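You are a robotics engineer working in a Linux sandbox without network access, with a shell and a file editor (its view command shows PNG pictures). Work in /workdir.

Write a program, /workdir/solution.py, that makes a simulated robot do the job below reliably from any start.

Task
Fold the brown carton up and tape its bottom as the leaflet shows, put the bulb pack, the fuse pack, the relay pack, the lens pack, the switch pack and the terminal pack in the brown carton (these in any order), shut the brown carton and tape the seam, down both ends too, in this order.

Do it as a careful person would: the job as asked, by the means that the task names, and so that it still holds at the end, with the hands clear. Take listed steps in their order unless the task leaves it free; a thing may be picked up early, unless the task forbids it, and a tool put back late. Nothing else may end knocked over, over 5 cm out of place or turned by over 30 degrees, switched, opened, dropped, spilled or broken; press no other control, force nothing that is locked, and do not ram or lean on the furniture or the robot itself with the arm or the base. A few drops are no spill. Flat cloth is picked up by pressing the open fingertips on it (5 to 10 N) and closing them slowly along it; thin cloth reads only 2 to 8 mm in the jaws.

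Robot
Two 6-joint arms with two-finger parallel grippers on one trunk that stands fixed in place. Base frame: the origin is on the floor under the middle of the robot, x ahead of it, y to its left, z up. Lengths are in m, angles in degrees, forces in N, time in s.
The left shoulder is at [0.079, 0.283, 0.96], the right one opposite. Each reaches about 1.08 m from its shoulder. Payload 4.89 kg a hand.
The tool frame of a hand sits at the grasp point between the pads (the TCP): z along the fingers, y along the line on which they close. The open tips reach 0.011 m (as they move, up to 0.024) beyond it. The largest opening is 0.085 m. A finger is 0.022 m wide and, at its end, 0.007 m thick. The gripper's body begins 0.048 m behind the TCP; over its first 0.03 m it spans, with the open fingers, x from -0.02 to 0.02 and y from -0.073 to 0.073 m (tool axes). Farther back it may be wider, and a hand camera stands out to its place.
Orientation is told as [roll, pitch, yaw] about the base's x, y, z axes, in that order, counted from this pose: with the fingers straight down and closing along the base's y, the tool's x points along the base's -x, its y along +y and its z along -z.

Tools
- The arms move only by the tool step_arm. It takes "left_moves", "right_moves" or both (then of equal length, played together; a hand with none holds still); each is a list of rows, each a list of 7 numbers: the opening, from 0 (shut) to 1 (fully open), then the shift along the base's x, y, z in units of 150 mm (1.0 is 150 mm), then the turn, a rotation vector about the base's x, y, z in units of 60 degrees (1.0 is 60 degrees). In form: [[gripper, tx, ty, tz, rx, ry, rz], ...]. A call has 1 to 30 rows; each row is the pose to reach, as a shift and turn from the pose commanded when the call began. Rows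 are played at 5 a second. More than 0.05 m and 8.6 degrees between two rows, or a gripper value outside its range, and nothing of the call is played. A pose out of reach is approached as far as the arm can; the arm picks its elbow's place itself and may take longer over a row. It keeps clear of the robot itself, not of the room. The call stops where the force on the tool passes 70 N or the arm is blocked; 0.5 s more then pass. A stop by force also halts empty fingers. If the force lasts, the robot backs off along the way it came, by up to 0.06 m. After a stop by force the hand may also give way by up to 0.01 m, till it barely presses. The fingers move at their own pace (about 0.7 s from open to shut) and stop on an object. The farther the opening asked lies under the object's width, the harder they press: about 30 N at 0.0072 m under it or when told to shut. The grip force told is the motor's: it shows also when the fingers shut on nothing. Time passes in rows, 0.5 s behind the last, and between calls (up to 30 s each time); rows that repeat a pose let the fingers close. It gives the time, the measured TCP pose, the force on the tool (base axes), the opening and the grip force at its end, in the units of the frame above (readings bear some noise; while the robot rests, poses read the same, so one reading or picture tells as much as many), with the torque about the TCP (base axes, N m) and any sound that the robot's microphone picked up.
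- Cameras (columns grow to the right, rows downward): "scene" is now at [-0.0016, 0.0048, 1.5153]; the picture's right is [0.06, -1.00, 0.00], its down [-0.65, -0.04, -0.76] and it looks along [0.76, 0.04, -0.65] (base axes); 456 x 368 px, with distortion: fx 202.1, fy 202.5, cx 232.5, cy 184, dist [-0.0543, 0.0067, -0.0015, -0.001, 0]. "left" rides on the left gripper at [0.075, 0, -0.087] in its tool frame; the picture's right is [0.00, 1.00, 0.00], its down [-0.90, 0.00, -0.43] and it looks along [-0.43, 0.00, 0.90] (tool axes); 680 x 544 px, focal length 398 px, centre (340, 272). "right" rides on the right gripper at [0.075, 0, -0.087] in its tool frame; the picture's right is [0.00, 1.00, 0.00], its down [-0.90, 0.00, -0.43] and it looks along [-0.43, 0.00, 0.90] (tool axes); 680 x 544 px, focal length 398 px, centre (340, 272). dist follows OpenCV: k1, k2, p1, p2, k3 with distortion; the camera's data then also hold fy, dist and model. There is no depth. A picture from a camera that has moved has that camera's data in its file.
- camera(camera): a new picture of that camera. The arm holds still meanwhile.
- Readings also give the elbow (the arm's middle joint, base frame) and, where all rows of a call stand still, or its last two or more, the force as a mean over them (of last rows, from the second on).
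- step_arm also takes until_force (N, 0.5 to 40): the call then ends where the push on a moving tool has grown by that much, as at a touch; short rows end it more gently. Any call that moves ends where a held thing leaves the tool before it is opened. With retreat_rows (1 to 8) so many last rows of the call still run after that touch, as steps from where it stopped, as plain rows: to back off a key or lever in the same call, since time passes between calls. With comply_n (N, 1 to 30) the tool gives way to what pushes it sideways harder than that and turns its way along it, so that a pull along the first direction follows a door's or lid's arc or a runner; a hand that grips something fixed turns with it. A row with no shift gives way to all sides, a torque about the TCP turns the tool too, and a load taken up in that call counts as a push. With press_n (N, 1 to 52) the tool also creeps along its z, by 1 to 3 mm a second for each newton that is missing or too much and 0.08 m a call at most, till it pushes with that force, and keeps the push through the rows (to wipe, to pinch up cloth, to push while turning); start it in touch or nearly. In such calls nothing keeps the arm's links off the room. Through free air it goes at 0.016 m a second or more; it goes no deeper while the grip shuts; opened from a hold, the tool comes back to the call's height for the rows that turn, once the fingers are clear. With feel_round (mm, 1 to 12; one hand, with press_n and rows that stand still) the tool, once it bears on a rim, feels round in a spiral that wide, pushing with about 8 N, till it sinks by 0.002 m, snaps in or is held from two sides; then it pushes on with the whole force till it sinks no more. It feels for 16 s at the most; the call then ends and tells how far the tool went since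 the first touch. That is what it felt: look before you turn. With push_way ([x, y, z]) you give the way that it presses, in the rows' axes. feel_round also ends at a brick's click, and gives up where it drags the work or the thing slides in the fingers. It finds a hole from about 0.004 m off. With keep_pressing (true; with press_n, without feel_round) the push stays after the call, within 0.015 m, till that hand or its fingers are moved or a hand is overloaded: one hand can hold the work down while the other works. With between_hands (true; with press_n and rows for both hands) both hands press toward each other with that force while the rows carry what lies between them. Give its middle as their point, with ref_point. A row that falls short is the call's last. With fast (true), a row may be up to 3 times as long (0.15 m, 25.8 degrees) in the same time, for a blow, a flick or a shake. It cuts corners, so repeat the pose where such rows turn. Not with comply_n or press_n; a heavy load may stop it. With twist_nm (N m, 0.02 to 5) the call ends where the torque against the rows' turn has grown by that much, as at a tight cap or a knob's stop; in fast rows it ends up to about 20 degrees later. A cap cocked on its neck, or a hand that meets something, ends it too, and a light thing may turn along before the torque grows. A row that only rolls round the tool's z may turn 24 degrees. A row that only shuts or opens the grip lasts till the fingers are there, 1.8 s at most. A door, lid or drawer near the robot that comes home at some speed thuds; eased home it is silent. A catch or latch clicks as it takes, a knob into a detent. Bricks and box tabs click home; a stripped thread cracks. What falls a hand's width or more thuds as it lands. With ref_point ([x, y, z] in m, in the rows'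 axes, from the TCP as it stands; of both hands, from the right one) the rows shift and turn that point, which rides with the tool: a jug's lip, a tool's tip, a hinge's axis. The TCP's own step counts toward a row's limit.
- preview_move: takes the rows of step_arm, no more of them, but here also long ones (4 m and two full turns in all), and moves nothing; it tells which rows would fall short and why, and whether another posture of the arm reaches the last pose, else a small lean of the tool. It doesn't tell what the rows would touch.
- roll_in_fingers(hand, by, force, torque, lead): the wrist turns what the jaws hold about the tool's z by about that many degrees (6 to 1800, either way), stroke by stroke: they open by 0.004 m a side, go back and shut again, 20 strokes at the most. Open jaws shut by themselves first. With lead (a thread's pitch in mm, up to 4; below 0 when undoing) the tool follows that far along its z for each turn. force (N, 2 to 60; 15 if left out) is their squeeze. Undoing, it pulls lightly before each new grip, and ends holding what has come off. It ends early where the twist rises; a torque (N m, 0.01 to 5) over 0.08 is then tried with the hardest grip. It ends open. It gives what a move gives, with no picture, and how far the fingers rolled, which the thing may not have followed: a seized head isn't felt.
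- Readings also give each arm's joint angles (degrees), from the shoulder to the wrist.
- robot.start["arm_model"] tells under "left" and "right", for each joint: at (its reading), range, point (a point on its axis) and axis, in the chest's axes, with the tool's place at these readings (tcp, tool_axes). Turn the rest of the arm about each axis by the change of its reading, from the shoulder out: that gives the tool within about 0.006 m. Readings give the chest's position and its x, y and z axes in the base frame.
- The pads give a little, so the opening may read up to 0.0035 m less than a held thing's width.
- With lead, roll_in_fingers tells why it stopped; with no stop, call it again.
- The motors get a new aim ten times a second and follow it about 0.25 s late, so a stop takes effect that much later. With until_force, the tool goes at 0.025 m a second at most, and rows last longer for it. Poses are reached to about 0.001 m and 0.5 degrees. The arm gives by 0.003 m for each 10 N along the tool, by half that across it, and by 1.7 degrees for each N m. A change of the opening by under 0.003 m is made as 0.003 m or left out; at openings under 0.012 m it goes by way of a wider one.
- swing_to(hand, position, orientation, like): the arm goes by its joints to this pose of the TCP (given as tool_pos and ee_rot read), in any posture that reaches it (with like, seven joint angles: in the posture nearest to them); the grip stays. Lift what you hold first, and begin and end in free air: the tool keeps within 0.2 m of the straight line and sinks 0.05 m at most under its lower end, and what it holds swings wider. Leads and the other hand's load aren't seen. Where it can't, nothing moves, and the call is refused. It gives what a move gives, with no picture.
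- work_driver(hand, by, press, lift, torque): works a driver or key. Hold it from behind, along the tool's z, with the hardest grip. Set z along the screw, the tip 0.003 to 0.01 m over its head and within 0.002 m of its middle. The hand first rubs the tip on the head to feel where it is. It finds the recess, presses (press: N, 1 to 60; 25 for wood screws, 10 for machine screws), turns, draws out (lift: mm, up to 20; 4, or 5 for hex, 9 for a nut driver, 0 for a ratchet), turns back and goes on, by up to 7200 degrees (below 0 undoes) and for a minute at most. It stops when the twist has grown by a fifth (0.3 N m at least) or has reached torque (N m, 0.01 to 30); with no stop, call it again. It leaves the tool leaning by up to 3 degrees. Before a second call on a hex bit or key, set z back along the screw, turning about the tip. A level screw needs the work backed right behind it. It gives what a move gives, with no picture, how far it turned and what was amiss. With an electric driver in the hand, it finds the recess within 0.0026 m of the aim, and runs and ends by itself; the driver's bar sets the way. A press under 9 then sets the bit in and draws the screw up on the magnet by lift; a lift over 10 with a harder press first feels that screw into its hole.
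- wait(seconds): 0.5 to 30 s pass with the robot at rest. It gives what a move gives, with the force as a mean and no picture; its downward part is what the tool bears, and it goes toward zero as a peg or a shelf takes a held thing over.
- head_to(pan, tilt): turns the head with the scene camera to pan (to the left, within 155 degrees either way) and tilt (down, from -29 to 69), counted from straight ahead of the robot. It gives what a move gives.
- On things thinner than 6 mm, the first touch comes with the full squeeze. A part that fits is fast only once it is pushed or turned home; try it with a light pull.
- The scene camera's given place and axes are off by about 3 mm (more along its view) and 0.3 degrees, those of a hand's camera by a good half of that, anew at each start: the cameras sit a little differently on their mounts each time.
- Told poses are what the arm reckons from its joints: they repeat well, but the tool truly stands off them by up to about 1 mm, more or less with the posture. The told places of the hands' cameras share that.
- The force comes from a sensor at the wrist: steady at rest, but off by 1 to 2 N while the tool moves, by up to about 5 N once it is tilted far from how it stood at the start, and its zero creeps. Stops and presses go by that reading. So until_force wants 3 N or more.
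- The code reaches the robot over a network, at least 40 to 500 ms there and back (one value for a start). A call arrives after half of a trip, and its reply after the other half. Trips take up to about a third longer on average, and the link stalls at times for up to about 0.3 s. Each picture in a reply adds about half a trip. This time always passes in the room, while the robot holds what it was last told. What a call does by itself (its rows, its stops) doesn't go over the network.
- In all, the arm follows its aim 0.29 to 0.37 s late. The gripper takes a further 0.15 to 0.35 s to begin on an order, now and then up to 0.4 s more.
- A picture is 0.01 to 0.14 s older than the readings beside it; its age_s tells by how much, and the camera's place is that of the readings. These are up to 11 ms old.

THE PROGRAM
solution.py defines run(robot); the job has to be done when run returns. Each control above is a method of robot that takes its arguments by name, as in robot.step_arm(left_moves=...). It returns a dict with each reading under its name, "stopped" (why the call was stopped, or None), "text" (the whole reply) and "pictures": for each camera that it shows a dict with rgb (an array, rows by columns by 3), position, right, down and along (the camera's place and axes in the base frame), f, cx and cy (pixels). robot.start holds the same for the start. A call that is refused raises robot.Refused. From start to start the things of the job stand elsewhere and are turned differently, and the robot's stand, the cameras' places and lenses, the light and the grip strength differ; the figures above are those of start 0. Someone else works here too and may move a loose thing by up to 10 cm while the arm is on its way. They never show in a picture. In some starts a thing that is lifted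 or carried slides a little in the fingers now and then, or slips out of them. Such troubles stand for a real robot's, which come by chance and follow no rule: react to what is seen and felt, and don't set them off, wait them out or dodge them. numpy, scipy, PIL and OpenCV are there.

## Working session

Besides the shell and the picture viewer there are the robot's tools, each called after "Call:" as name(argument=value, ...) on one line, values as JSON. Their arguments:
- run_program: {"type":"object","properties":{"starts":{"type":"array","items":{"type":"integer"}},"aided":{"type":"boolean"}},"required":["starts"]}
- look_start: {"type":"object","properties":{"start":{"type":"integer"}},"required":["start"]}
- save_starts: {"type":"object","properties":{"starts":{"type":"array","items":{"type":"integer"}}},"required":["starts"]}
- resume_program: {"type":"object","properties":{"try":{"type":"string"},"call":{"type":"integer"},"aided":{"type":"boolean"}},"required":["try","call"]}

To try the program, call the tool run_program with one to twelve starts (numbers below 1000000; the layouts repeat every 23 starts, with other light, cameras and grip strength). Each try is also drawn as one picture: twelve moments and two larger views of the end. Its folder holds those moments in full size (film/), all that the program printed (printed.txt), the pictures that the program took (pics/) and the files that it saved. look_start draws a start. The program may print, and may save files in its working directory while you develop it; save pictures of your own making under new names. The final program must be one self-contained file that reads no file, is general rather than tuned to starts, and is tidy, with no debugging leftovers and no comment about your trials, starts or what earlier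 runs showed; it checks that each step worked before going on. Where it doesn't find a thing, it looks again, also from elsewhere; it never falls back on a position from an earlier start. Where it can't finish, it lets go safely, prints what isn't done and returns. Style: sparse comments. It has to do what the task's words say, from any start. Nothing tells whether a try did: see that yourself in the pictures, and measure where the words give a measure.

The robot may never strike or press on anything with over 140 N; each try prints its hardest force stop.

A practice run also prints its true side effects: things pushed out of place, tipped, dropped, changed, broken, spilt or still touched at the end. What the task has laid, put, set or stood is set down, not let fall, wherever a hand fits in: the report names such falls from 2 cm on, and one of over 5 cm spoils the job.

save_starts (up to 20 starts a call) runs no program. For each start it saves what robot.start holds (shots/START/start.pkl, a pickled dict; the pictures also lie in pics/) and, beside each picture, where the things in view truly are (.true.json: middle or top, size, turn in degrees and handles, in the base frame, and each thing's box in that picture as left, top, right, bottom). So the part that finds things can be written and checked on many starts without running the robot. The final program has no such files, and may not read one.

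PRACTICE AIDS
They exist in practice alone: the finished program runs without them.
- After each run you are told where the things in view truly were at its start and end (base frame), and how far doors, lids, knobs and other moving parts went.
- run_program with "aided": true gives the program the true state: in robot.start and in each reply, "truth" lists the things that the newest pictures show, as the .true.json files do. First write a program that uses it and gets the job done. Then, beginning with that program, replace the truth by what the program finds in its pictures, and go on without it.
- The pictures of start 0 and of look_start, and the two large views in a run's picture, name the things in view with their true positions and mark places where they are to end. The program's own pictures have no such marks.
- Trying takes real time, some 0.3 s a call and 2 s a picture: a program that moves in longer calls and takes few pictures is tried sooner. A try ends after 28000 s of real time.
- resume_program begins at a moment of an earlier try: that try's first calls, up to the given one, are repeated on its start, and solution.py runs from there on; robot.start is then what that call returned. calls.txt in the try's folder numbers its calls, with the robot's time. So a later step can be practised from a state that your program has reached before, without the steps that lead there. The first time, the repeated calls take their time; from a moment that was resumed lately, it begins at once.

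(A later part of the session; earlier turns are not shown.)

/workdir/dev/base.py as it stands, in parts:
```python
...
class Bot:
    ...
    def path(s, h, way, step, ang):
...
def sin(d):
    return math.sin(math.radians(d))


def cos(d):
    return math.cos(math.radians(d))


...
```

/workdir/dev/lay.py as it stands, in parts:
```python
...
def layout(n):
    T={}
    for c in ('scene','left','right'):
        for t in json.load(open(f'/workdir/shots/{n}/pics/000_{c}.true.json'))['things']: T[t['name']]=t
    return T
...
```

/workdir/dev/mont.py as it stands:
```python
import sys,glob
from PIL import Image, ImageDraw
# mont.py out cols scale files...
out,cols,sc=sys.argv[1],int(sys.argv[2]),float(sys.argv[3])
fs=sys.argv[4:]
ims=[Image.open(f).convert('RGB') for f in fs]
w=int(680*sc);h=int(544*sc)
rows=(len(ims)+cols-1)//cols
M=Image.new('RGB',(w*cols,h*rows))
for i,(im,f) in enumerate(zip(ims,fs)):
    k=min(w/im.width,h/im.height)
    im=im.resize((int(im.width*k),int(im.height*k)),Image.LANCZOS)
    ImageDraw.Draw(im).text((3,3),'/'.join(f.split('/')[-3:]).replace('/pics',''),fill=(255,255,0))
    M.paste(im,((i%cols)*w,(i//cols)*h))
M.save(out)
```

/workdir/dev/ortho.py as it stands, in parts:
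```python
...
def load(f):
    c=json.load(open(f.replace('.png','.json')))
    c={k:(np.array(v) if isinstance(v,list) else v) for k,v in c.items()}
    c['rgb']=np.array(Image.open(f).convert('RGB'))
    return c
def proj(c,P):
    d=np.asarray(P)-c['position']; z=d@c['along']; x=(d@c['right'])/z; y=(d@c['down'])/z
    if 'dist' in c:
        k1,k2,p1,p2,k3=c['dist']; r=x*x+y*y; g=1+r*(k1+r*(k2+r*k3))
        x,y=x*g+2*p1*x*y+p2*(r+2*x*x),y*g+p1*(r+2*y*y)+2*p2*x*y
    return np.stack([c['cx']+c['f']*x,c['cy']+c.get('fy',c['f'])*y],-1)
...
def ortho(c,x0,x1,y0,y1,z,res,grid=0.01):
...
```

Call:
run_program(starts=[2,6,9,11,12,13,16,17], aided=true)

```text
start 2: the program crashed; ended at 4 s after 3 calls; force stops 0; side effects: none; picture: runs/031_start2/film.png
truly, at the start (base frame, m): brown carton middle [0.855, -0.265, 0.722], turned -90.0 degrees; bulb pack middle [0.942, -0.03, 0.742], turned 93.0 degrees; brown carton inside top [0.813, -0.265, 0.798], turned -90.0 degrees; fuse pack middle [0.942, 0.056, 0.742], turned 88.0 degrees; relay pack middle [0.862, -0.031, 0.742], turned 92.0 degrees; lens pack middle [0.862, 0.055, 0.742], turned 95.0 degrees; switch pack middle [0.782, -0.032, 0.742], turned 89.0 degrees; terminal pack middle [0.782, 0.054, 0.742], turned 91.0 degrees; brown carton back bottom flap middle [0.769, -0.415, 0.731], turned to 0.0 degrees (shut 90.0, open 0.0); brown carton right bottom flap middle [0.773, -0.445, 0.724], turned to -0.0 degrees (shut 90.0, open 0.0); brown carton front bottom flap middle [0.769, -0.265, 0.722], turned to 0.0 degrees (shut 90.0, open 0.0); brown carton left bottom flap middle [0.773, -0.235, 0.728], turned to 0.0 degrees (shut 90.0, open 0.0); brown carton back wall middle [0.855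, -0.415, 0.731], turned to 178.0 degrees (shut 90.0, open 0.0); brown carton left wall middle [0.855, -0.235, 0.728], turned to 2.0 degrees (shut 90.0, open 0.0); brown carton back top flap middle [0.942, -0.415, 0.731], turned to 0.0 degrees (shut 90.0, open 0.0)
truly, at the end (base frame, m): brown carton middle [0.855, -0.265, 0.722], turned -90.0 degrees; bulb pack middle [0.942, -0.03, 0.742], turned 93.0 degrees; brown carton inside top [0.813, -0.265, 0.798], turned -90.0 degrees; fuse pack middle [0.942, 0.056, 0.742], turned 88.0 degrees; relay pack middle [0.862, -0.031, 0.742], turned 92.0 degrees; lens pack middle [0.862, 0.055, 0.742], turned 95.0 degrees; switch pack middle [0.782, -0.032, 0.742], turned 89.0 degrees; terminal pack middle [0.782, 0.054, 0.742], turned 91.0 degrees
truly, parts that move: brown carton back bottom flap turns from 90 (shut) to 0 (open) degrees: 0 at the start, 0 to 0 on the way, 0 at the end; brown carton right bottom flap turns from 90 (shut) to 0 (open) degrees: -0 at the start, -0 to -0 on the way, -0 at the end; brown carton front bottom flap turns from 90 (shut) to 0 (open) degrees: 0 at the start, 0 to 0 on the way, 0 at the end; brown carton left bottom flap turns from 90 (shut) to 0 (open) degrees: 0 at the start, 0 to 0 on the way, 0 at the end; brown carton back wall turns from 90 (shut) to 0 (open) degrees: 178 at the start, 178 to 178 on the way, 178 at the end; brown carton left wall turns from 90 (shut) to 0 (open) degrees: 2 at the start, 2 to 2 on the way, 2 at the end; brown carton back top flap turns from 90 (shut) to 0 (open) degrees: 0 at the start, 0 to 0 on the way, 0 at the end
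Traceback (most recent call last):
  File "solution.py", line 195, in run
    g = T['red tape gun']; o = vec(*g['handles'][0]); Y = turn(EZ, g['yaw'])
        ~^^^^^^^^^^^^^^^^
KeyError: 'red tape gun'

start 6: the program crashed; ended at 3 s after 3 calls; force stops 0; side effects: none; picture: runs/031_start6/film.png
truly, at the start (base frame, m): brown carton middle [0.851, -0.299, 0.722], turned -97.0 degrees; bulb pack middle [0.969, 0.008, 0.742], turned 119.0 degrees; brown carton inside top [0.809, -0.294, 0.798], turned -97.0 degrees; fuse pack middle [0.931, 0.084, 0.742], turned 114.0 degrees; relay pack middle [0.898, -0.028, 0.742], turned 118.0 degrees; lens pack middle [0.859, 0.048, 0.742], turned 121.0 degrees; switch pack middle [0.827, -0.064, 0.742], turned 115.0 degrees; terminal pack middle [0.788, 0.012, 0.742], turned 117.0 degrees; brown carton back bottom flap middle [0.748, -0.437, 0.731], turned to 0.0 degrees (shut 90.0, open 0.0); brown carton front bottom flap middle [0.765, -0.289, 0.722], turned to 0.0 degrees (shut 90.0, open 0.0); brown carton left bottom flap middle [0.773, -0.259, 0.728], turned to 0.0 degrees (shut 90.0, open 0.0); brown carton back wall middle [0.833, -0.448, 0.731], turned to 178.0 degrees (shut 90.0, open 0.0); green packing tray middle [0.879, 0.01, 0.726], turned 117.0 degrees; brown carton left wall middle [0.854, -0.269, 0.728], turned to 2.0 degrees (shut 90.0, open 0.0)
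truly, at the end (base frame, m): brown carton middle [0.851, -0.299, 0.722], turned -97.0 degrees; bulb pack middle [0.969, 0.008, 0.742], turned 119.0 degrees; brown carton inside top [0.809, -0.294, 0.798], turned -97.0 degrees; fuse pack middle [0.931, 0.084, 0.742], turned 114.0 degrees; relay pack middle [0.898, -0.028, 0.742], turned 118.0 degrees; lens pack middle [0.859, 0.048, 0.742], turned 121.0 degrees; switch pack middle [0.827, -0.064, 0.742], turned 115.0 degrees; terminal pack middle [0.788, 0.012, 0.742], turned 117.0 degrees
truly, parts that move: brown carton back bottom flap turns from 90 (shut) to 0 (open) degrees: 0 at the start, 0 to 0 on the way, 0 at the end; brown carton front bottom flap turns from 90 (shut) to 0 (open) degrees: 0 at the start, 0 to 0 on the way, 0 at the end; brown carton left bottom flap turns from 90 (shut) to 0 (open) degrees: 0 at the start, 0 to 0 on the way, 0 at the end; brown carton back wall turns from 90 (shut) to 0 (open) degrees: 178 at the start, 178 to 178 on the way, 178 at the end; brown carton left wall turns from 90 (shut) to 0 (open) degrees: 2 at the start, 2 to 2 on the way, 2 at the end
Traceback (most recent call last):
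  File "solution.py", line 195, in run
    g = T['red tape gun']; o = vec(*g['handles'][0]); Y = turn(EZ, g['yaw'])
        ~^^^^^^^^^^^^^^^^
KeyError: 'red tape gun'

start 9: the program crashed; ended at 4 s after 3 calls; force stops 0; side effects: none; picture: runs/031_start9/film.png
truly, at the start (base frame, m): brown carton middle [0.842, -0.146, 0.722], turned -91.0 degrees; bulb pack middle [0.85, 0.233, 0.742], turned -106.0 degrees; brown carton inside top [0.8, -0.146, 0.798], turned -91.0 degrees; fuse pack middle [0.823, 0.152, 0.742], turned -111.0 degrees; relay pack middle [0.926, 0.208, 0.742], turned -107.0 degrees; lens pack middle [0.899, 0.127, 0.742], turned -104.0 degrees; switch pack middle [1.002, 0.183, 0.742], turned -110.0 degrees; terminal pack middle [0.975, 0.101, 0.742], turned -108.0 degrees; brown carton left bottom flap middle [0.76, -0.115, 0.728], turned to 0.0 degrees (shut 90.0, open 0.0); brown carton front bottom flap middle [0.756, -0.145, 0.722], turned to 0.0 degrees (shut 90.0, open 0.0); brown carton back bottom flap middle [0.754, -0.295, 0.731], turned to 0.0 degrees (shut 90.0, open 0.0); brown carton right bottom flap middle [0.757, -0.325, 0.724], turned to -0.0 degrees (shut 90.0, open 0.0); brown carton left wall middle [0.842, -0.116, 0.728], turned to 2.0 degrees (shut 90.0, open 0.0); brown carton back wall middle [0.84, -0.296, 0.731], turned to 178.0 degrees (shut 90.0, open 0.0)
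truly, at the end (base frame, m): brown carton middle [0.842, -0.146, 0.722], turned -91.0 degrees; bulb pack middle [0.85, 0.233, 0.742], turned -106.0 degrees; brown carton inside top [0.8, -0.146, 0.798], turned -91.0 degrees; fuse pack middle [0.823, 0.152, 0.742], turned -111.0 degrees; relay pack middle [0.926, 0.208, 0.742], turned -107.0 degrees; lens pack middle [0.899, 0.127, 0.742], turned -104.0 degrees; switch pack middle [1.002, 0.183, 0.742], turned -110.0 degrees; terminal pack middle [0.975, 0.101, 0.742], turned -108.0 degrees
truly, parts that move: brown carton left bottom flap turns from 90 (shut) to 0 (open) degrees: 0 at the start, 0 to 0 on the way, 0 at the end; brown carton front bottom flap turns from 90 (shut) to 0 (open) degrees: 0 at the start, 0 to 0 on the way, 0 at the end; brown carton back bottom flap turns from 90 (shut) to 0 (open) degrees: 0 at the start, 0 to 0 on the way, 0 at the end; brown carton right bottom flap turns from 90 (shut) to 0 (open) degrees: -0 at the start, -0 to -0 on the way, -0 at the end; brown carton left wall turns from 90 (shut) to 0 (open) degrees: 2 at the start, 2 to 2 on the way, 2 at the end; brown carton back wall turns from 90 (shut) to 0 (open) degrees: 178 at the start, 178 to 178 on the way, 178 at the end
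Traceback (most recent call last):
  File "solution.py", line 195, in run
    g = T['red tape gun']; o = vec(*g['handles'][0]); Y = turn(EZ, g['yaw'])
        ~^^^^^^^^^^^^^^^^
KeyError: 'red tape gun'

start 11: the program crashed; ended at 3 s after 3 calls; force stops 0; side effects: none; picture: runs/031_start11/film.png
truly, at the start (base frame, m): brown carton middle [0.718, -0.211, 0.722], turned -78.0 degrees; bulb pack middle [0.774, 0.169, 0.742], turned 167.0 degrees; brown carton inside top [0.677, -0.22, 0.798], turned -78.0 degrees; fuse pack middle [0.691, 0.191, 0.742], turned 162.0 degrees; relay pack middle [0.753, 0.091, 0.742], turned 166.0 degrees; lens pack middle [0.67, 0.114, 0.742], turned 169.0 degrees; switch pack middle [0.732, 0.014, 0.742], turned 163.0 degrees; terminal pack middle [0.649, 0.037, 0.742], turned 165.0 degrees; brown carton back bottom flap middle [0.664, -0.376, 0.731], turned to 0.0 degrees (shut 90.0, open 0.0); brown carton back wall middle [0.749, -0.358, 0.731], turned to 178.0 degrees (shut 90.0, open 0.0); brown carton front bottom flap middle [0.634, -0.229, 0.722], turned to 0.0 degrees (shut 90.0, open 0.0); brown carton left bottom flap middle [0.632, -0.198, 0.728], turned to 0.0 degrees (shut 90.0, open 0.0); brown carton left wall middle [0.712, -0.182, 0.728], turned to 2.0 degrees (shut 90.0, open 0.0); green packing tray middle [0.712, 0.103, 0.726], turned 165.0 degrees; brown carton back top flap middle [0.833, -0.34, 0.731], turned to 0.0 degrees (shut 90.0, open 0.0); brown carton front top flap middle [0.803, -0.194, 0.722], turned to 0.0 degrees (shut 90.0, open 0.0)
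truly, at the end (base frame, m): brown carton middle [0.718, -0.211, 0.722], turned -78.0 degrees; bulb pack middle [0.774, 0.169, 0.742], turned 167.0 degrees; brown carton inside top [0.677, -0.22, 0.798], turned -78.0 degrees; fuse pack middle [0.691, 0.191, 0.742], turned 162.0 degrees; relay pack middle [0.753, 0.091, 0.742], turned 166.0 degrees; lens pack middle [0.67, 0.114, 0.742], turned 169.0 degrees; switch pack middle [0.732, 0.014, 0.742], turned 163.0 degrees; terminal pack middle [0.649, 0.037, 0.742], turned 165.0 degrees
truly, parts that move: brown carton back bottom flap turns from 90 (shut) to 0 (open) degrees: 0 at the start, 0 to 0 on the way, 0 at the end; brown carton back wall turns from 90 (shut) to 0 (open) degrees: 178 at the start, 178 to 178 on the way, 178 at the end; brown carton front bottom flap turns from 90 (shut) to 0 (open) degrees: 0 at the start, 0 to 0 on the way, 0 at the end; brown carton left bottom flap turns from 90 (shut) to 0 (open) degrees: 0 at the start, 0 to 0 on the way, 0 at the end; brown carton left wall turns from 90 (shut) to 0 (open) degrees: 2 at the start, 2 to 2 on the way, 2 at the end; brown carton back top flap turns from 90 (shut) to 0 (open) degrees: 0 at the start, 0 to 0 on the way, 0 at the end; brown carton front top flap turns from 90 (shut) to 0 (open) degrees: 0 at the start, 0 to 0 on the way, 0 at the end
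Traceback (most recent call last):
  File "solution.py", line 195, in run
    g = T['red tape gun']; o = vec(*g['handles'][0]); Y = turn(EZ, g['yaw'])
        ~^^^^^^^^^^^^^^^^
KeyError: 'red tape gun'

start 12: the program crashed; ended at 3 s after 3 calls; force stops 0; side effects: none; picture: runs/031_start12/film.png
truly, at the start (base frame, m): brown carton middle [0.713, -0.254, 0.722], turned -86.0 degrees; bulb pack middle [0.822, -0.02, 0.742], turned 43.0 degrees; brown carton inside top [0.672, -0.257, 0.798], turned -86.0 degrees; fuse pack middle [0.887, 0.036, 0.742], turned 38.0 degrees; relay pack middle [0.77, 0.04, 0.742], turned 42.0 degrees; lens pack middle [0.835, 0.096, 0.742], turned 45.0 degrees; switch pack middle [0.717, 0.1, 0.742], turned 39.0 degrees; terminal pack middle [0.782, 0.157, 0.742], turned 41.0 degrees; brown carton back bottom flap middle [0.639, -0.41, 0.731], turned to 0.0 degrees (shut 90.0, open 0.0); brown carton front bottom flap middle [0.627, -0.261, 0.722], turned to 0.0 degrees (shut 90.0, open 0.0); brown carton left bottom flap middle [0.629, -0.23, 0.728], turned to 0.0 degrees (shut 90.0, open 0.0); brown carton back wall middle [0.725, -0.404, 0.731], turned to 178.0 degrees (shut 90.0, open 0.0); brown carton left wall middle [0.711, -0.224, 0.728], turned to 2.0 degrees (shut 90.0, open 0.0); brown carton back top flap middle [0.811, -0.397, 0.731], turned to 0.0 degrees (shut 90.0, open 0.0); brown carton front top flap middle [0.8, -0.248, 0.722], turned to 0.0 degrees (shut 90.0, open 0.0); brown carton left top flap middle [0.793, -0.218, 0.728], turned to 0.0 degrees (shut 90.0, open 0.0)
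truly, at the end (base frame, m): brown carton middle [0.713, -0.254, 0.722], turned -86.0 degrees; bulb pack middle [0.822, -0.02, 0.742], turned 43.0 degrees; brown carton inside top [0.672, -0.257, 0.798], turned -86.0 degrees; fuse pack middle [0.887, 0.036, 0.742], turned 38.0 degrees; relay pack middle [0.77, 0.04, 0.742], turned 42.0 degrees; lens pack middle [0.835, 0.096, 0.742], turned 45.0 degrees; switch pack middle [0.717, 0.1, 0.742], turned 39.0 degrees; terminal pack middle [0.782, 0.157, 0.742], turned 41.0 degrees
truly, parts that move: brown carton back bottom flap turns from 90 (shut) to 0 (open) degrees: 0 at the start, 0 to 0 on the way, 0 at the end; brown carton front bottom flap turns from 90 (shut) to 0 (open) degrees: 0 at the start, 0 to 0 on the way, 0 at the end; brown carton left bottom flap turns from 90 (shut) to 0 (open) degrees: 0 at the start, 0 to 0 on the way, 0 at the end; brown carton back wall turns from 90 (shut) to 0 (open) degrees: 178 at the start, 178 to 178 on the way, 178 at the end; brown carton left wall turns from 90 (shut) to 0 (open) degrees: 2 at the start, 2 to 2 on the way, 2 at the end; brown carton back top flap turns from 90 (shut) to 0 (open) degrees: 0 at the start, 0 to 0 on the way, 0 at the end; brown carton front top flap turns from 90 (shut) to 0 (open) degrees: 0 at the start, 0 to 0 on the way, 0 at the end; brown carton left top flap turns from 90 (shut) to 0 (open) degrees: 0 at the start, 0 to 0 on the way, 0 at the end
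Traceback (most recent call last):
  File "solution.py", line 195, in run
    g = T['red tape gun']; o = vec(*g['handles'][0]); Y = turn(EZ, g['yaw'])
        ~^^^^^^^^^^^^^^^^
KeyError: 'red tape gun'

start 13: the program crashed; ended at 4 s after 3 calls; force stops 0; side effects: none; picture: runs/031_start13/film.png
truly, at the start (base frame, m): brown carton middle [0.768, -0.079, 0.722], turned -45.0 degrees; bulb pack middle [0.763, 0.296, 0.742], turned -104.0 degrees; brown carton inside top [0.738, -0.109, 0.798], turned -45.0 degrees; fuse pack middle [0.738, 0.214, 0.742], turned -109.0 degrees; relay pack middle [0.839, 0.274, 0.742], turned -105.0 degrees; lens pack middle [0.815, 0.191, 0.742], turned -102.0 degrees; switch pack middle [0.916, 0.251, 0.742], turned -108.0 degrees; terminal pack middle [0.892, 0.169, 0.742], turned -106.0 degrees; brown carton left bottom flap middle [0.689, -0.117, 0.728], turned to 0.0 degrees (shut 90.0, open 0.0); green packing tray middle [0.827, 0.232, 0.726], turned -106.0 degrees; brown carton front bottom flap middle [0.707, -0.141, 0.722], turned to 0.0 degrees (shut 90.0, open 0.0); brown carton left wall middle [0.746, -0.058, 0.728], turned to 2.0 degrees (shut 90.0, open 0.0); brown carton back bottom flap middle [0.814, -0.246, 0.731], turned to 0.0 degrees (shut 90.0, open 0.0); brown carton left top flap middle [0.804, 0.001, 0.728], turned to 0.0 degrees (shut 90.0, open 0.0); brown carton front top flap middle [0.828, -0.018, 0.722], turned to 0.0 degrees (shut 90.0, open 0.0)
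truly, at the end (base frame, m): brown carton middle [0.768, -0.079, 0.722], turned -45.0 degrees; bulb pack middle [0.763, 0.296, 0.742], turned -104.0 degrees; brown carton inside top [0.738, -0.109, 0.798], turned -45.0 degrees; fuse pack middle [0.738, 0.214, 0.742], turned -109.0 degrees; relay pack middle [0.839, 0.274, 0.742], turned -105.0 degrees; lens pack middle [0.815, 0.191, 0.742], turned -102.0 degrees; switch pack middle [0.916, 0.251, 0.742], turned -108.0 degrees; terminal pack middle [0.892, 0.169, 0.742], turned -106.0 degrees
truly, parts that move: brown carton left bottom flap turns from 90 (shut) to 0 (open) degrees: 0 at the start, 0 to 0 on the way, 0 at the end; brown carton front bottom flap turns from 90 (shut) to 0 (open) degrees: 0 at the start, 0 to 0 on the way, 0 at the end; brown carton left wall turns from 90 (shut) to 0 (open) degrees: 2 at the start, 2 to 2 on the way, 2 at the end; brown carton back bottom flap turns from 90 (shut) to 0 (open) degrees: 0 at the start, 0 to 0 on the way, 0 at the end; brown carton left top flap turns from 90 (shut) to 0 (open) degrees: 0 at the start, 0 to 0 on the way, 0 at the end; brown carton front top flap turns from 90 (shut) to 0 (open) degrees: 0 at the start, 0 to 0 on the way, 0 at the end
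Traceback (most recent call last):
  File "solution.py", line 195, in run
    g = T['red tape gun']; o = vec(*g['handles'][0]); Y = turn(EZ, g['yaw'])
        ~^^^^^^^^^^^^^^^^
KeyError: 'red tape gun'

start 16: the program crashed; ended at 3 s after 3 calls; force stops 0; side effects: none; picture: runs/031_start16/film.png
truly, at the start (base frame, m): brown carton middle [0.868, -0.229, 0.722], turned -97.0 degrees; bulb pack middle [0.954, -0.008, 0.742], turned 87.0 degrees; brown carton inside top [0.826, -0.223, 0.798], turned -97.0 degrees; fuse pack middle [0.961, 0.078, 0.742], turned 82.0 degrees; relay pack middle [0.874, -0.002, 0.742], turned 86.0 degrees; lens pack middle [0.881, 0.084, 0.742], turned 89.0 degrees; switch pack middle [0.794, 0.005, 0.742], turned 83.0 degrees; terminal pack middle [0.801, 0.09, 0.742], turned 85.0 degrees; brown carton back bottom flap middle [0.763, -0.366, 0.731], turned to 0.0 degrees (shut 90.0, open 0.0); brown carton front bottom flap middle [0.782, -0.218, 0.722], turned to 0.0 degrees (shut 90.0, open 0.0); brown carton left bottom flap middle [0.79, -0.188, 0.728], turned to 0.0 degrees (shut 90.0, open 0.0); brown carton right bottom flap middle [0.763, -0.397, 0.724], turned to -0.0 degrees (shut 90.0, open 0.0); green packing tray middle [0.877, 0.041, 0.726], turned 85.0 degrees; brown carton back wall middle [0.849, -0.377, 0.731], turned to 178.0 degrees (shut 90.0, open 0.0); brown carton left wall middle [0.872, -0.199, 0.728], turned to 2.0 degrees (shut 90.0, open 0.0)
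truly, at the end (base frame, m): brown carton middle [0.868, -0.229, 0.722], turned -97.0 degrees; bulb pack middle [0.954, -0.008, 0.742], turned 87.0 degrees; brown carton inside top [0.826, -0.223, 0.798], turned -97.0 degrees; fuse pack middle [0.961, 0.078, 0.742], turned 82.0 degrees; relay pack middle [0.874, -0.002, 0.742], turned 86.0 degrees; lens pack middle [0.881, 0.084, 0.742], turned 89.0 degrees; switch pack middle [0.794, 0.005, 0.742], turned 83.0 degrees; terminal pack middle [0.801, 0.09, 0.742], turned 85.0 degrees
truly, parts that move: brown carton back bottom flap turns from 90 (shut) to 0 (open) degrees: 0 at the start, 0 to 0 on the way, 0 at the end; brown carton front bottom flap turns from 90 (shut) to 0 (open) degrees: 0 at the start, 0 to 0 on the way, 0 at the end; brown carton left bottom flap turns from 90 (shut) to 0 (open) degrees: 0 at the start, 0 to 0 on the way, 0 at the end; brown carton right bottom flap turns from 90 (shut) to 0 (open) degrees: -0 at the start, -0 to -0 on the way, -0 at the end; brown carton back wall turns from 90 (shut) to 0 (open) degrees: 178 at the start, 178 to 178 on the way, 178 at the end; brown carton left wall turns from 90 (shut) to 0 (open) degrees: 2 at the start, 2 to 2 on the way, 2 at the end
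Traceback (most recent call last):
  File "solution.py", line 195, in run
    g = T['red tape gun']; o = vec(*g['handles'][0]); Y = turn(EZ, g['yaw'])
        ~^^^^^^^^^^^^^^^^
KeyError: 'red tape gun'

start 17: the program crashed; ended at 2 s after 3 calls; force stops 0; side effects: none; picture: runs/031_start17/film.png
truly, at the start (base frame, m): bulb pack middle [0.812, 0.025, 0.742], turned -33.0 degrees; brown carton inside top [0.813, -0.215, 0.798], turned -90.0 degrees; fuse pack middle [0.882, -0.025, 0.742], turned -38.0 degrees; relay pack middle [0.858, 0.09, 0.742], turned -34.0 degrees; lens pack middle [0.928, 0.04, 0.742], turned -31.0 degrees; switch pack middle [0.904, 0.155, 0.742], turned -37.0 degrees; terminal pack middle [0.974, 0.105, 0.742], turned -35.0 degrees; brown carton back bottom flap middle [0.769, -0.365, 0.731], turned to 0.0 degrees (shut 90.0, open 0.0); brown carton front bottom flap middle [0.769, -0.215, 0.722], turned to 0.0 degrees (shut 90.0, open 0.0); brown carton left bottom flap middle [0.773, -0.185, 0.728], turned to 0.0 degrees (shut 90.0, open 0.0); brown carton back wall middle [0.855, -0.365, 0.731], turned to 178.0 degrees (shut 90.0, open 0.0); brown carton left wall middle [0.855, -0.185, 0.728], turned to 2.0 degrees (shut 90.0, open 0.0); brown carton back top flap middle [0.942, -0.365, 0.731], turned to 0.0 degrees (shut 90.0, open 0.0); brown carton front top flap middle [0.942, -0.215, 0.722], turned to 0.0 degrees (shut 90.0, open 0.0); brown carton left top flap middle [0.938, -0.185, 0.728], turned to 0.0 degrees (shut 90.0, open 0.0); green packing tray middle [0.893, 0.065, 0.726], turned -35.0 degrees
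truly, at the end (base frame, m): brown carton middle [0.855, -0.215, 0.722], turned -90.0 degrees; bulb pack middle [0.812, 0.025, 0.742], turned -33.0 degrees; brown carton inside top [0.813, -0.215, 0.798], turned -90.0 degrees; fuse pack middle [0.882, -0.025, 0.742], turned -38.0 degrees; relay pack middle [0.858, 0.09, 0.742], turned -34.0 degrees; lens pack middle [0.928, 0.04, 0.742], turned -31.0 degrees; switch pack middle [0.904, 0.155, 0.742], turned -37.0 degrees; terminal pack middle [0.974, 0.105, 0.742], turned -35.0 degrees
truly, parts that move: brown carton back bottom flap turns from 90 (shut) to 0 (open) degrees: 0 at the start, 0 to 0 on the way, 0 at the end; brown carton front bottom flap turns from 90 (shut) to 0 (open) degrees: 0 at the start, 0 to 0 on the way, 0 at the end; brown carton left bottom flap turns from 90 (shut) to 0 (open) degrees: 0 at the start, 0 to 0 on the way, 0 at the end; brown carton back wall turns from 90 (shut) to 0 (open) degrees: 178 at the start, 178 to 178 on the way, 178 at the end; brown carton left wall turns from 90 (shut) to 0 (open) degrees: 2 at the start, 2 to 2 on the way, 2 at the end; brown carton back top flap turns from 90 (shut) to 0 (open) degrees: 0 at the start, 0 to 0 on the way, 0 at the end; brown carton front top flap turns from 90 (shut) to 0 (open) degrees: 0 at the start, 0 to 0 on the way, 0 at the end; brown carton left top flap turns from 90 (shut) to 0 (open) degrees: 0 at the start, 0 to 0 on the way, 0 at the end
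Traceback (most recent call last):
  File "solution.py", line 195, in run
    g = T['red tape gun']; o = vec(*g['handles'][0]); Y = turn(EZ, g['yaw'])
        ~^^^^^^^^^^^^^^^^
KeyError: 'red tape gun'
```

```bash
cd /workdir; ls runs/031_start2/pics; python3 dev/mont.py /tmp/m.png 4 0.55 $(for s in 2 6 11 13; do ls runs/031_start$s/pics/00[1-9]*.png; done)
```

```text
000_left.json
000_left.png
000_right.json
000_right.png
000_scene.json
000_scene.png
002_left.json
002_left.png
003_right.json
003_right.png
```

View /tmp/m.png

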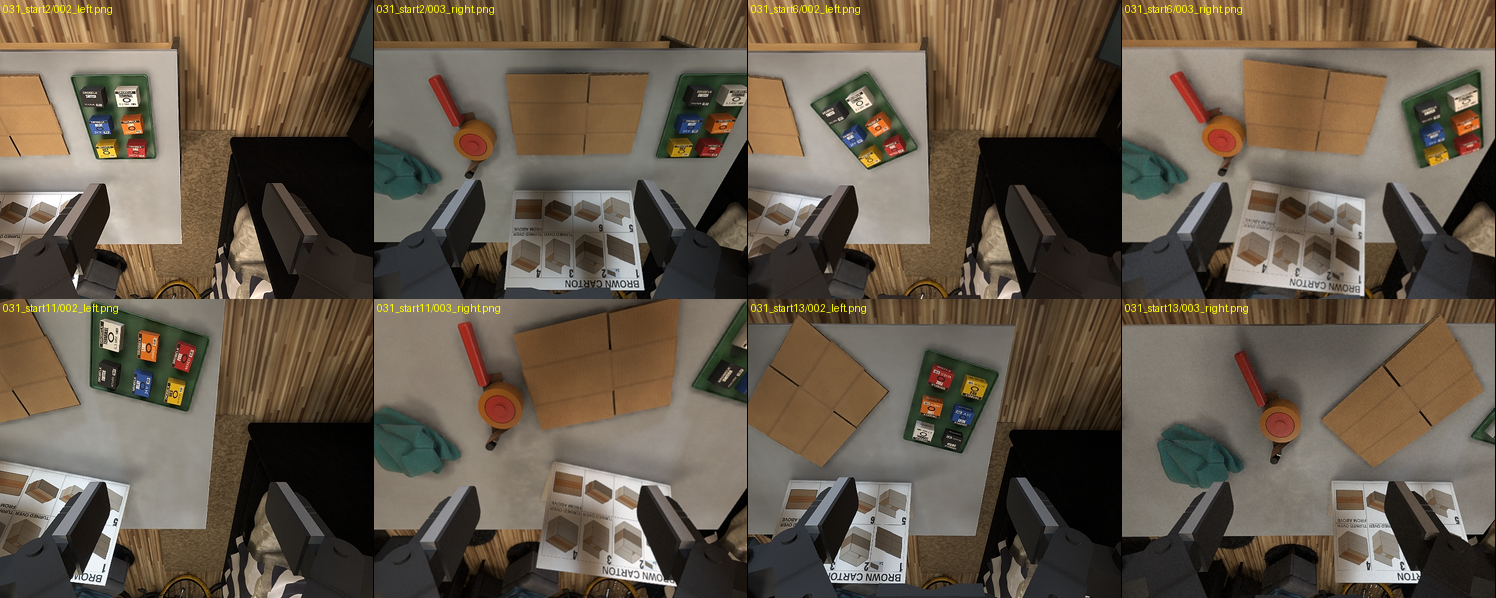

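```bash
cd /workdir/dev; cat > /tmp/c.py <<'EOF'
import sys,glob; sys.path.insert(0,'/workdir/dev')
from ortho import *; from lay import layout
import math
np.set_printoptions(linewidth=200,suppress=True)
for n in (2,6,9,11,12,13,16,17):
    T=layout(n)
    for f in sorted(glob.glob(f'/workdir/runs/031_start{n}/pics/00[1-9]*.png')):
        c=load(f); im=c['rgb'].astype(float)
        o=ortho(c,0.7,1.0,-0.7,0.1,0.72,0.004,0).reshape(-1,3).astype(float)
        o=o[o.sum(1)>100]; w=(o[:,0]-o[:,2])/o.sum(1); g=(o[:,1]-(o[:,0]+o[:,2])/2)/o.sum(1)
        tab=np.median(o[(abs(w)<0.08)&(abs(g)<0.04)],0)
        def at(P,r=3):
            u,v=proj(c,np.array(P)).round().astype(int)
            if not(r<u<680-r and r<v<544-r): return None
            x=np.median(im[v-r:v+r+1,u-r:u+r+1].reshape(-1,3),0)/tab
            return '(%.2f %.2f %.2f)'%(x.mean(),(x[0]-x[2])/x.sum(),(x[1]-(x[0]+x[2])/2)/x.sum())
        P=np.mean([t['centre'] for k,t in T.items() if k.endswith('pack')],0); P[2]=0.724
        cc=T['brown carton inside']['top'] if 'brown carton inside' in T and 'top' in T['brown carton inside'] else None
        s=''
        if 'left' in f:
            for k in ('bulb','fuse','relay','lens','switch','terminal'):
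                t=T[k+' pack']; y=math.radians(t['yaw']); p=np.array(t['centre'])+[0,0,0.018]+0.017*np.array([-math.sin(y),math.cos(y),0])
                s+=k[0]+str(at(p,1))
            s+=' tray'+str(at(P,2))
        else:
            t=[t for k,t in T.items() if 'wall' in k or 'flap' in k][0]; s='card'+str(at(t['centre']))
        print(n,f[-9:-4],'f%.0f'%c['f'],tab.round(),s)
EOF
python3 /tmp/c.py; python3 - <<'EOF'
import sys; sys.path.insert(0,'/workdir/dev')
from ortho import *
c=load('/workdir/runs/013_start0/pics/000_right.png')
import glob
c=load('/workdir/runs/031_start13/pics/003_right.png')
a=ortho(c,0.66,1.04,-0.60,-0.36,0.77,0.0005,0.02)
c=load('/workdir/runs/031_start11/pics/002_left.png')
b=ortho(c,0.58,0.96,-0.06,0.26,0.76,0.0005,0)
Image.fromarray(np.hstack([a,b])).save('/tmp/m.png')
EOF
```

```text
2 _left f398 [186. 176. 164.] b(0.38 0.13 0.02)f(0.96 0.09 -0.03)r(1.18 0.01 0.00)l(0.75 0.06 0.01)s(1.21 0.01 -0.00)t(0.85 0.05 0.00) tray(0.55 0.08 0.04)
2 right f398 [116. 113. 105.] card(0.62 0.23 0.00)
6 _left f398 [167. 159. 150.] b(0.86 0.16 0.03)f(0.84 0.12 -0.04)r(0.81 -0.04 -0.02)l(0.99 0.10 -0.02)s(0.99 0.04 0.01)t(0.96 0.04 -0.00) tray(0.66 0.24 -0.00)
6 right f398 [150. 141. 128.] card(0.65 0.23 0.00)
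9 _left f398 [154. 153. 145.] b(0.95 0.08 0.02)f(0.93 0.06 -0.00)r(0.91 0.03 -0.00)l(1.06 0.06 -0.00)s(0.87 0.04 0.00)t(0.97 0.02 0.01) tray(0.38 -0.00 0.11)
9 right f398 [149. 142. 136.] card(0.79 0.20 0.00)
11 _left f398 [150. 147. 138.] b(0.99 0.07 0.01)f(0.76 0.05 0.00)r(0.99 0.04 0.00)l(0.63 0.09 0.00)s(0.65 0.06 0.00)t(0.65 0.10 0.01) tray(0.14 -0.01 0.13)
11 right f398 [141. 130. 117.] card(0.52 0.24 0.00)
12 _left f398 [155. 151. 142.] b(0.91 0.10 0.01)f(0.88 0.08 -0.00)r(1.03 0.02 -0.00)l(0.80 0.09 0.00)s(0.88 0.04 0.00)t(0.97 0.04 0.01) tray(0.38 0.03 0.08)
12 right f398 [139. 135. 124.] card(0.58 0.23 0.00)
13 _left f398 [122. 119. 113.] b(0.89 0.06 0.00)f(0.82 0.06 -0.01)r(0.55 0.03 -0.01)l(1.01 0.06 -0.00)s(1.06 0.03 0.00)t(1.02 0.04 0.00) tray(0.34 -0.01 0.13)
13 right f398 [116. 110. 102.] card(0.85 0.21 0.01)
16 _left f398 [164. 155. 146.] b(0.90 0.15 0.03)f(0.75 0.14 -0.04)r(0.90 -0.02 -0.03)l(0.84 0.14 -0.02)s(0.96 0.04 0.00)t(0.97 0.05 -0.00) tray(0.55 0.03 0.06)
16 right f398 [137. 129. 116.] card(0.69 0.22 0.00)
17 _left f398 [140. 132. 124.] b(0.76 0.18 0.04)f(0.50 0.20 -0.04)r(0.60 -0.02 -0.00)l(0.73 0.16 -0.02)s(0.48 0.05 0.03)t(0.82 0.04 0.01) tray(0.63 -0.33 -0.06)
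17 right f398 [124. 119. 110.] card(0.67 0.22 0.00)
```

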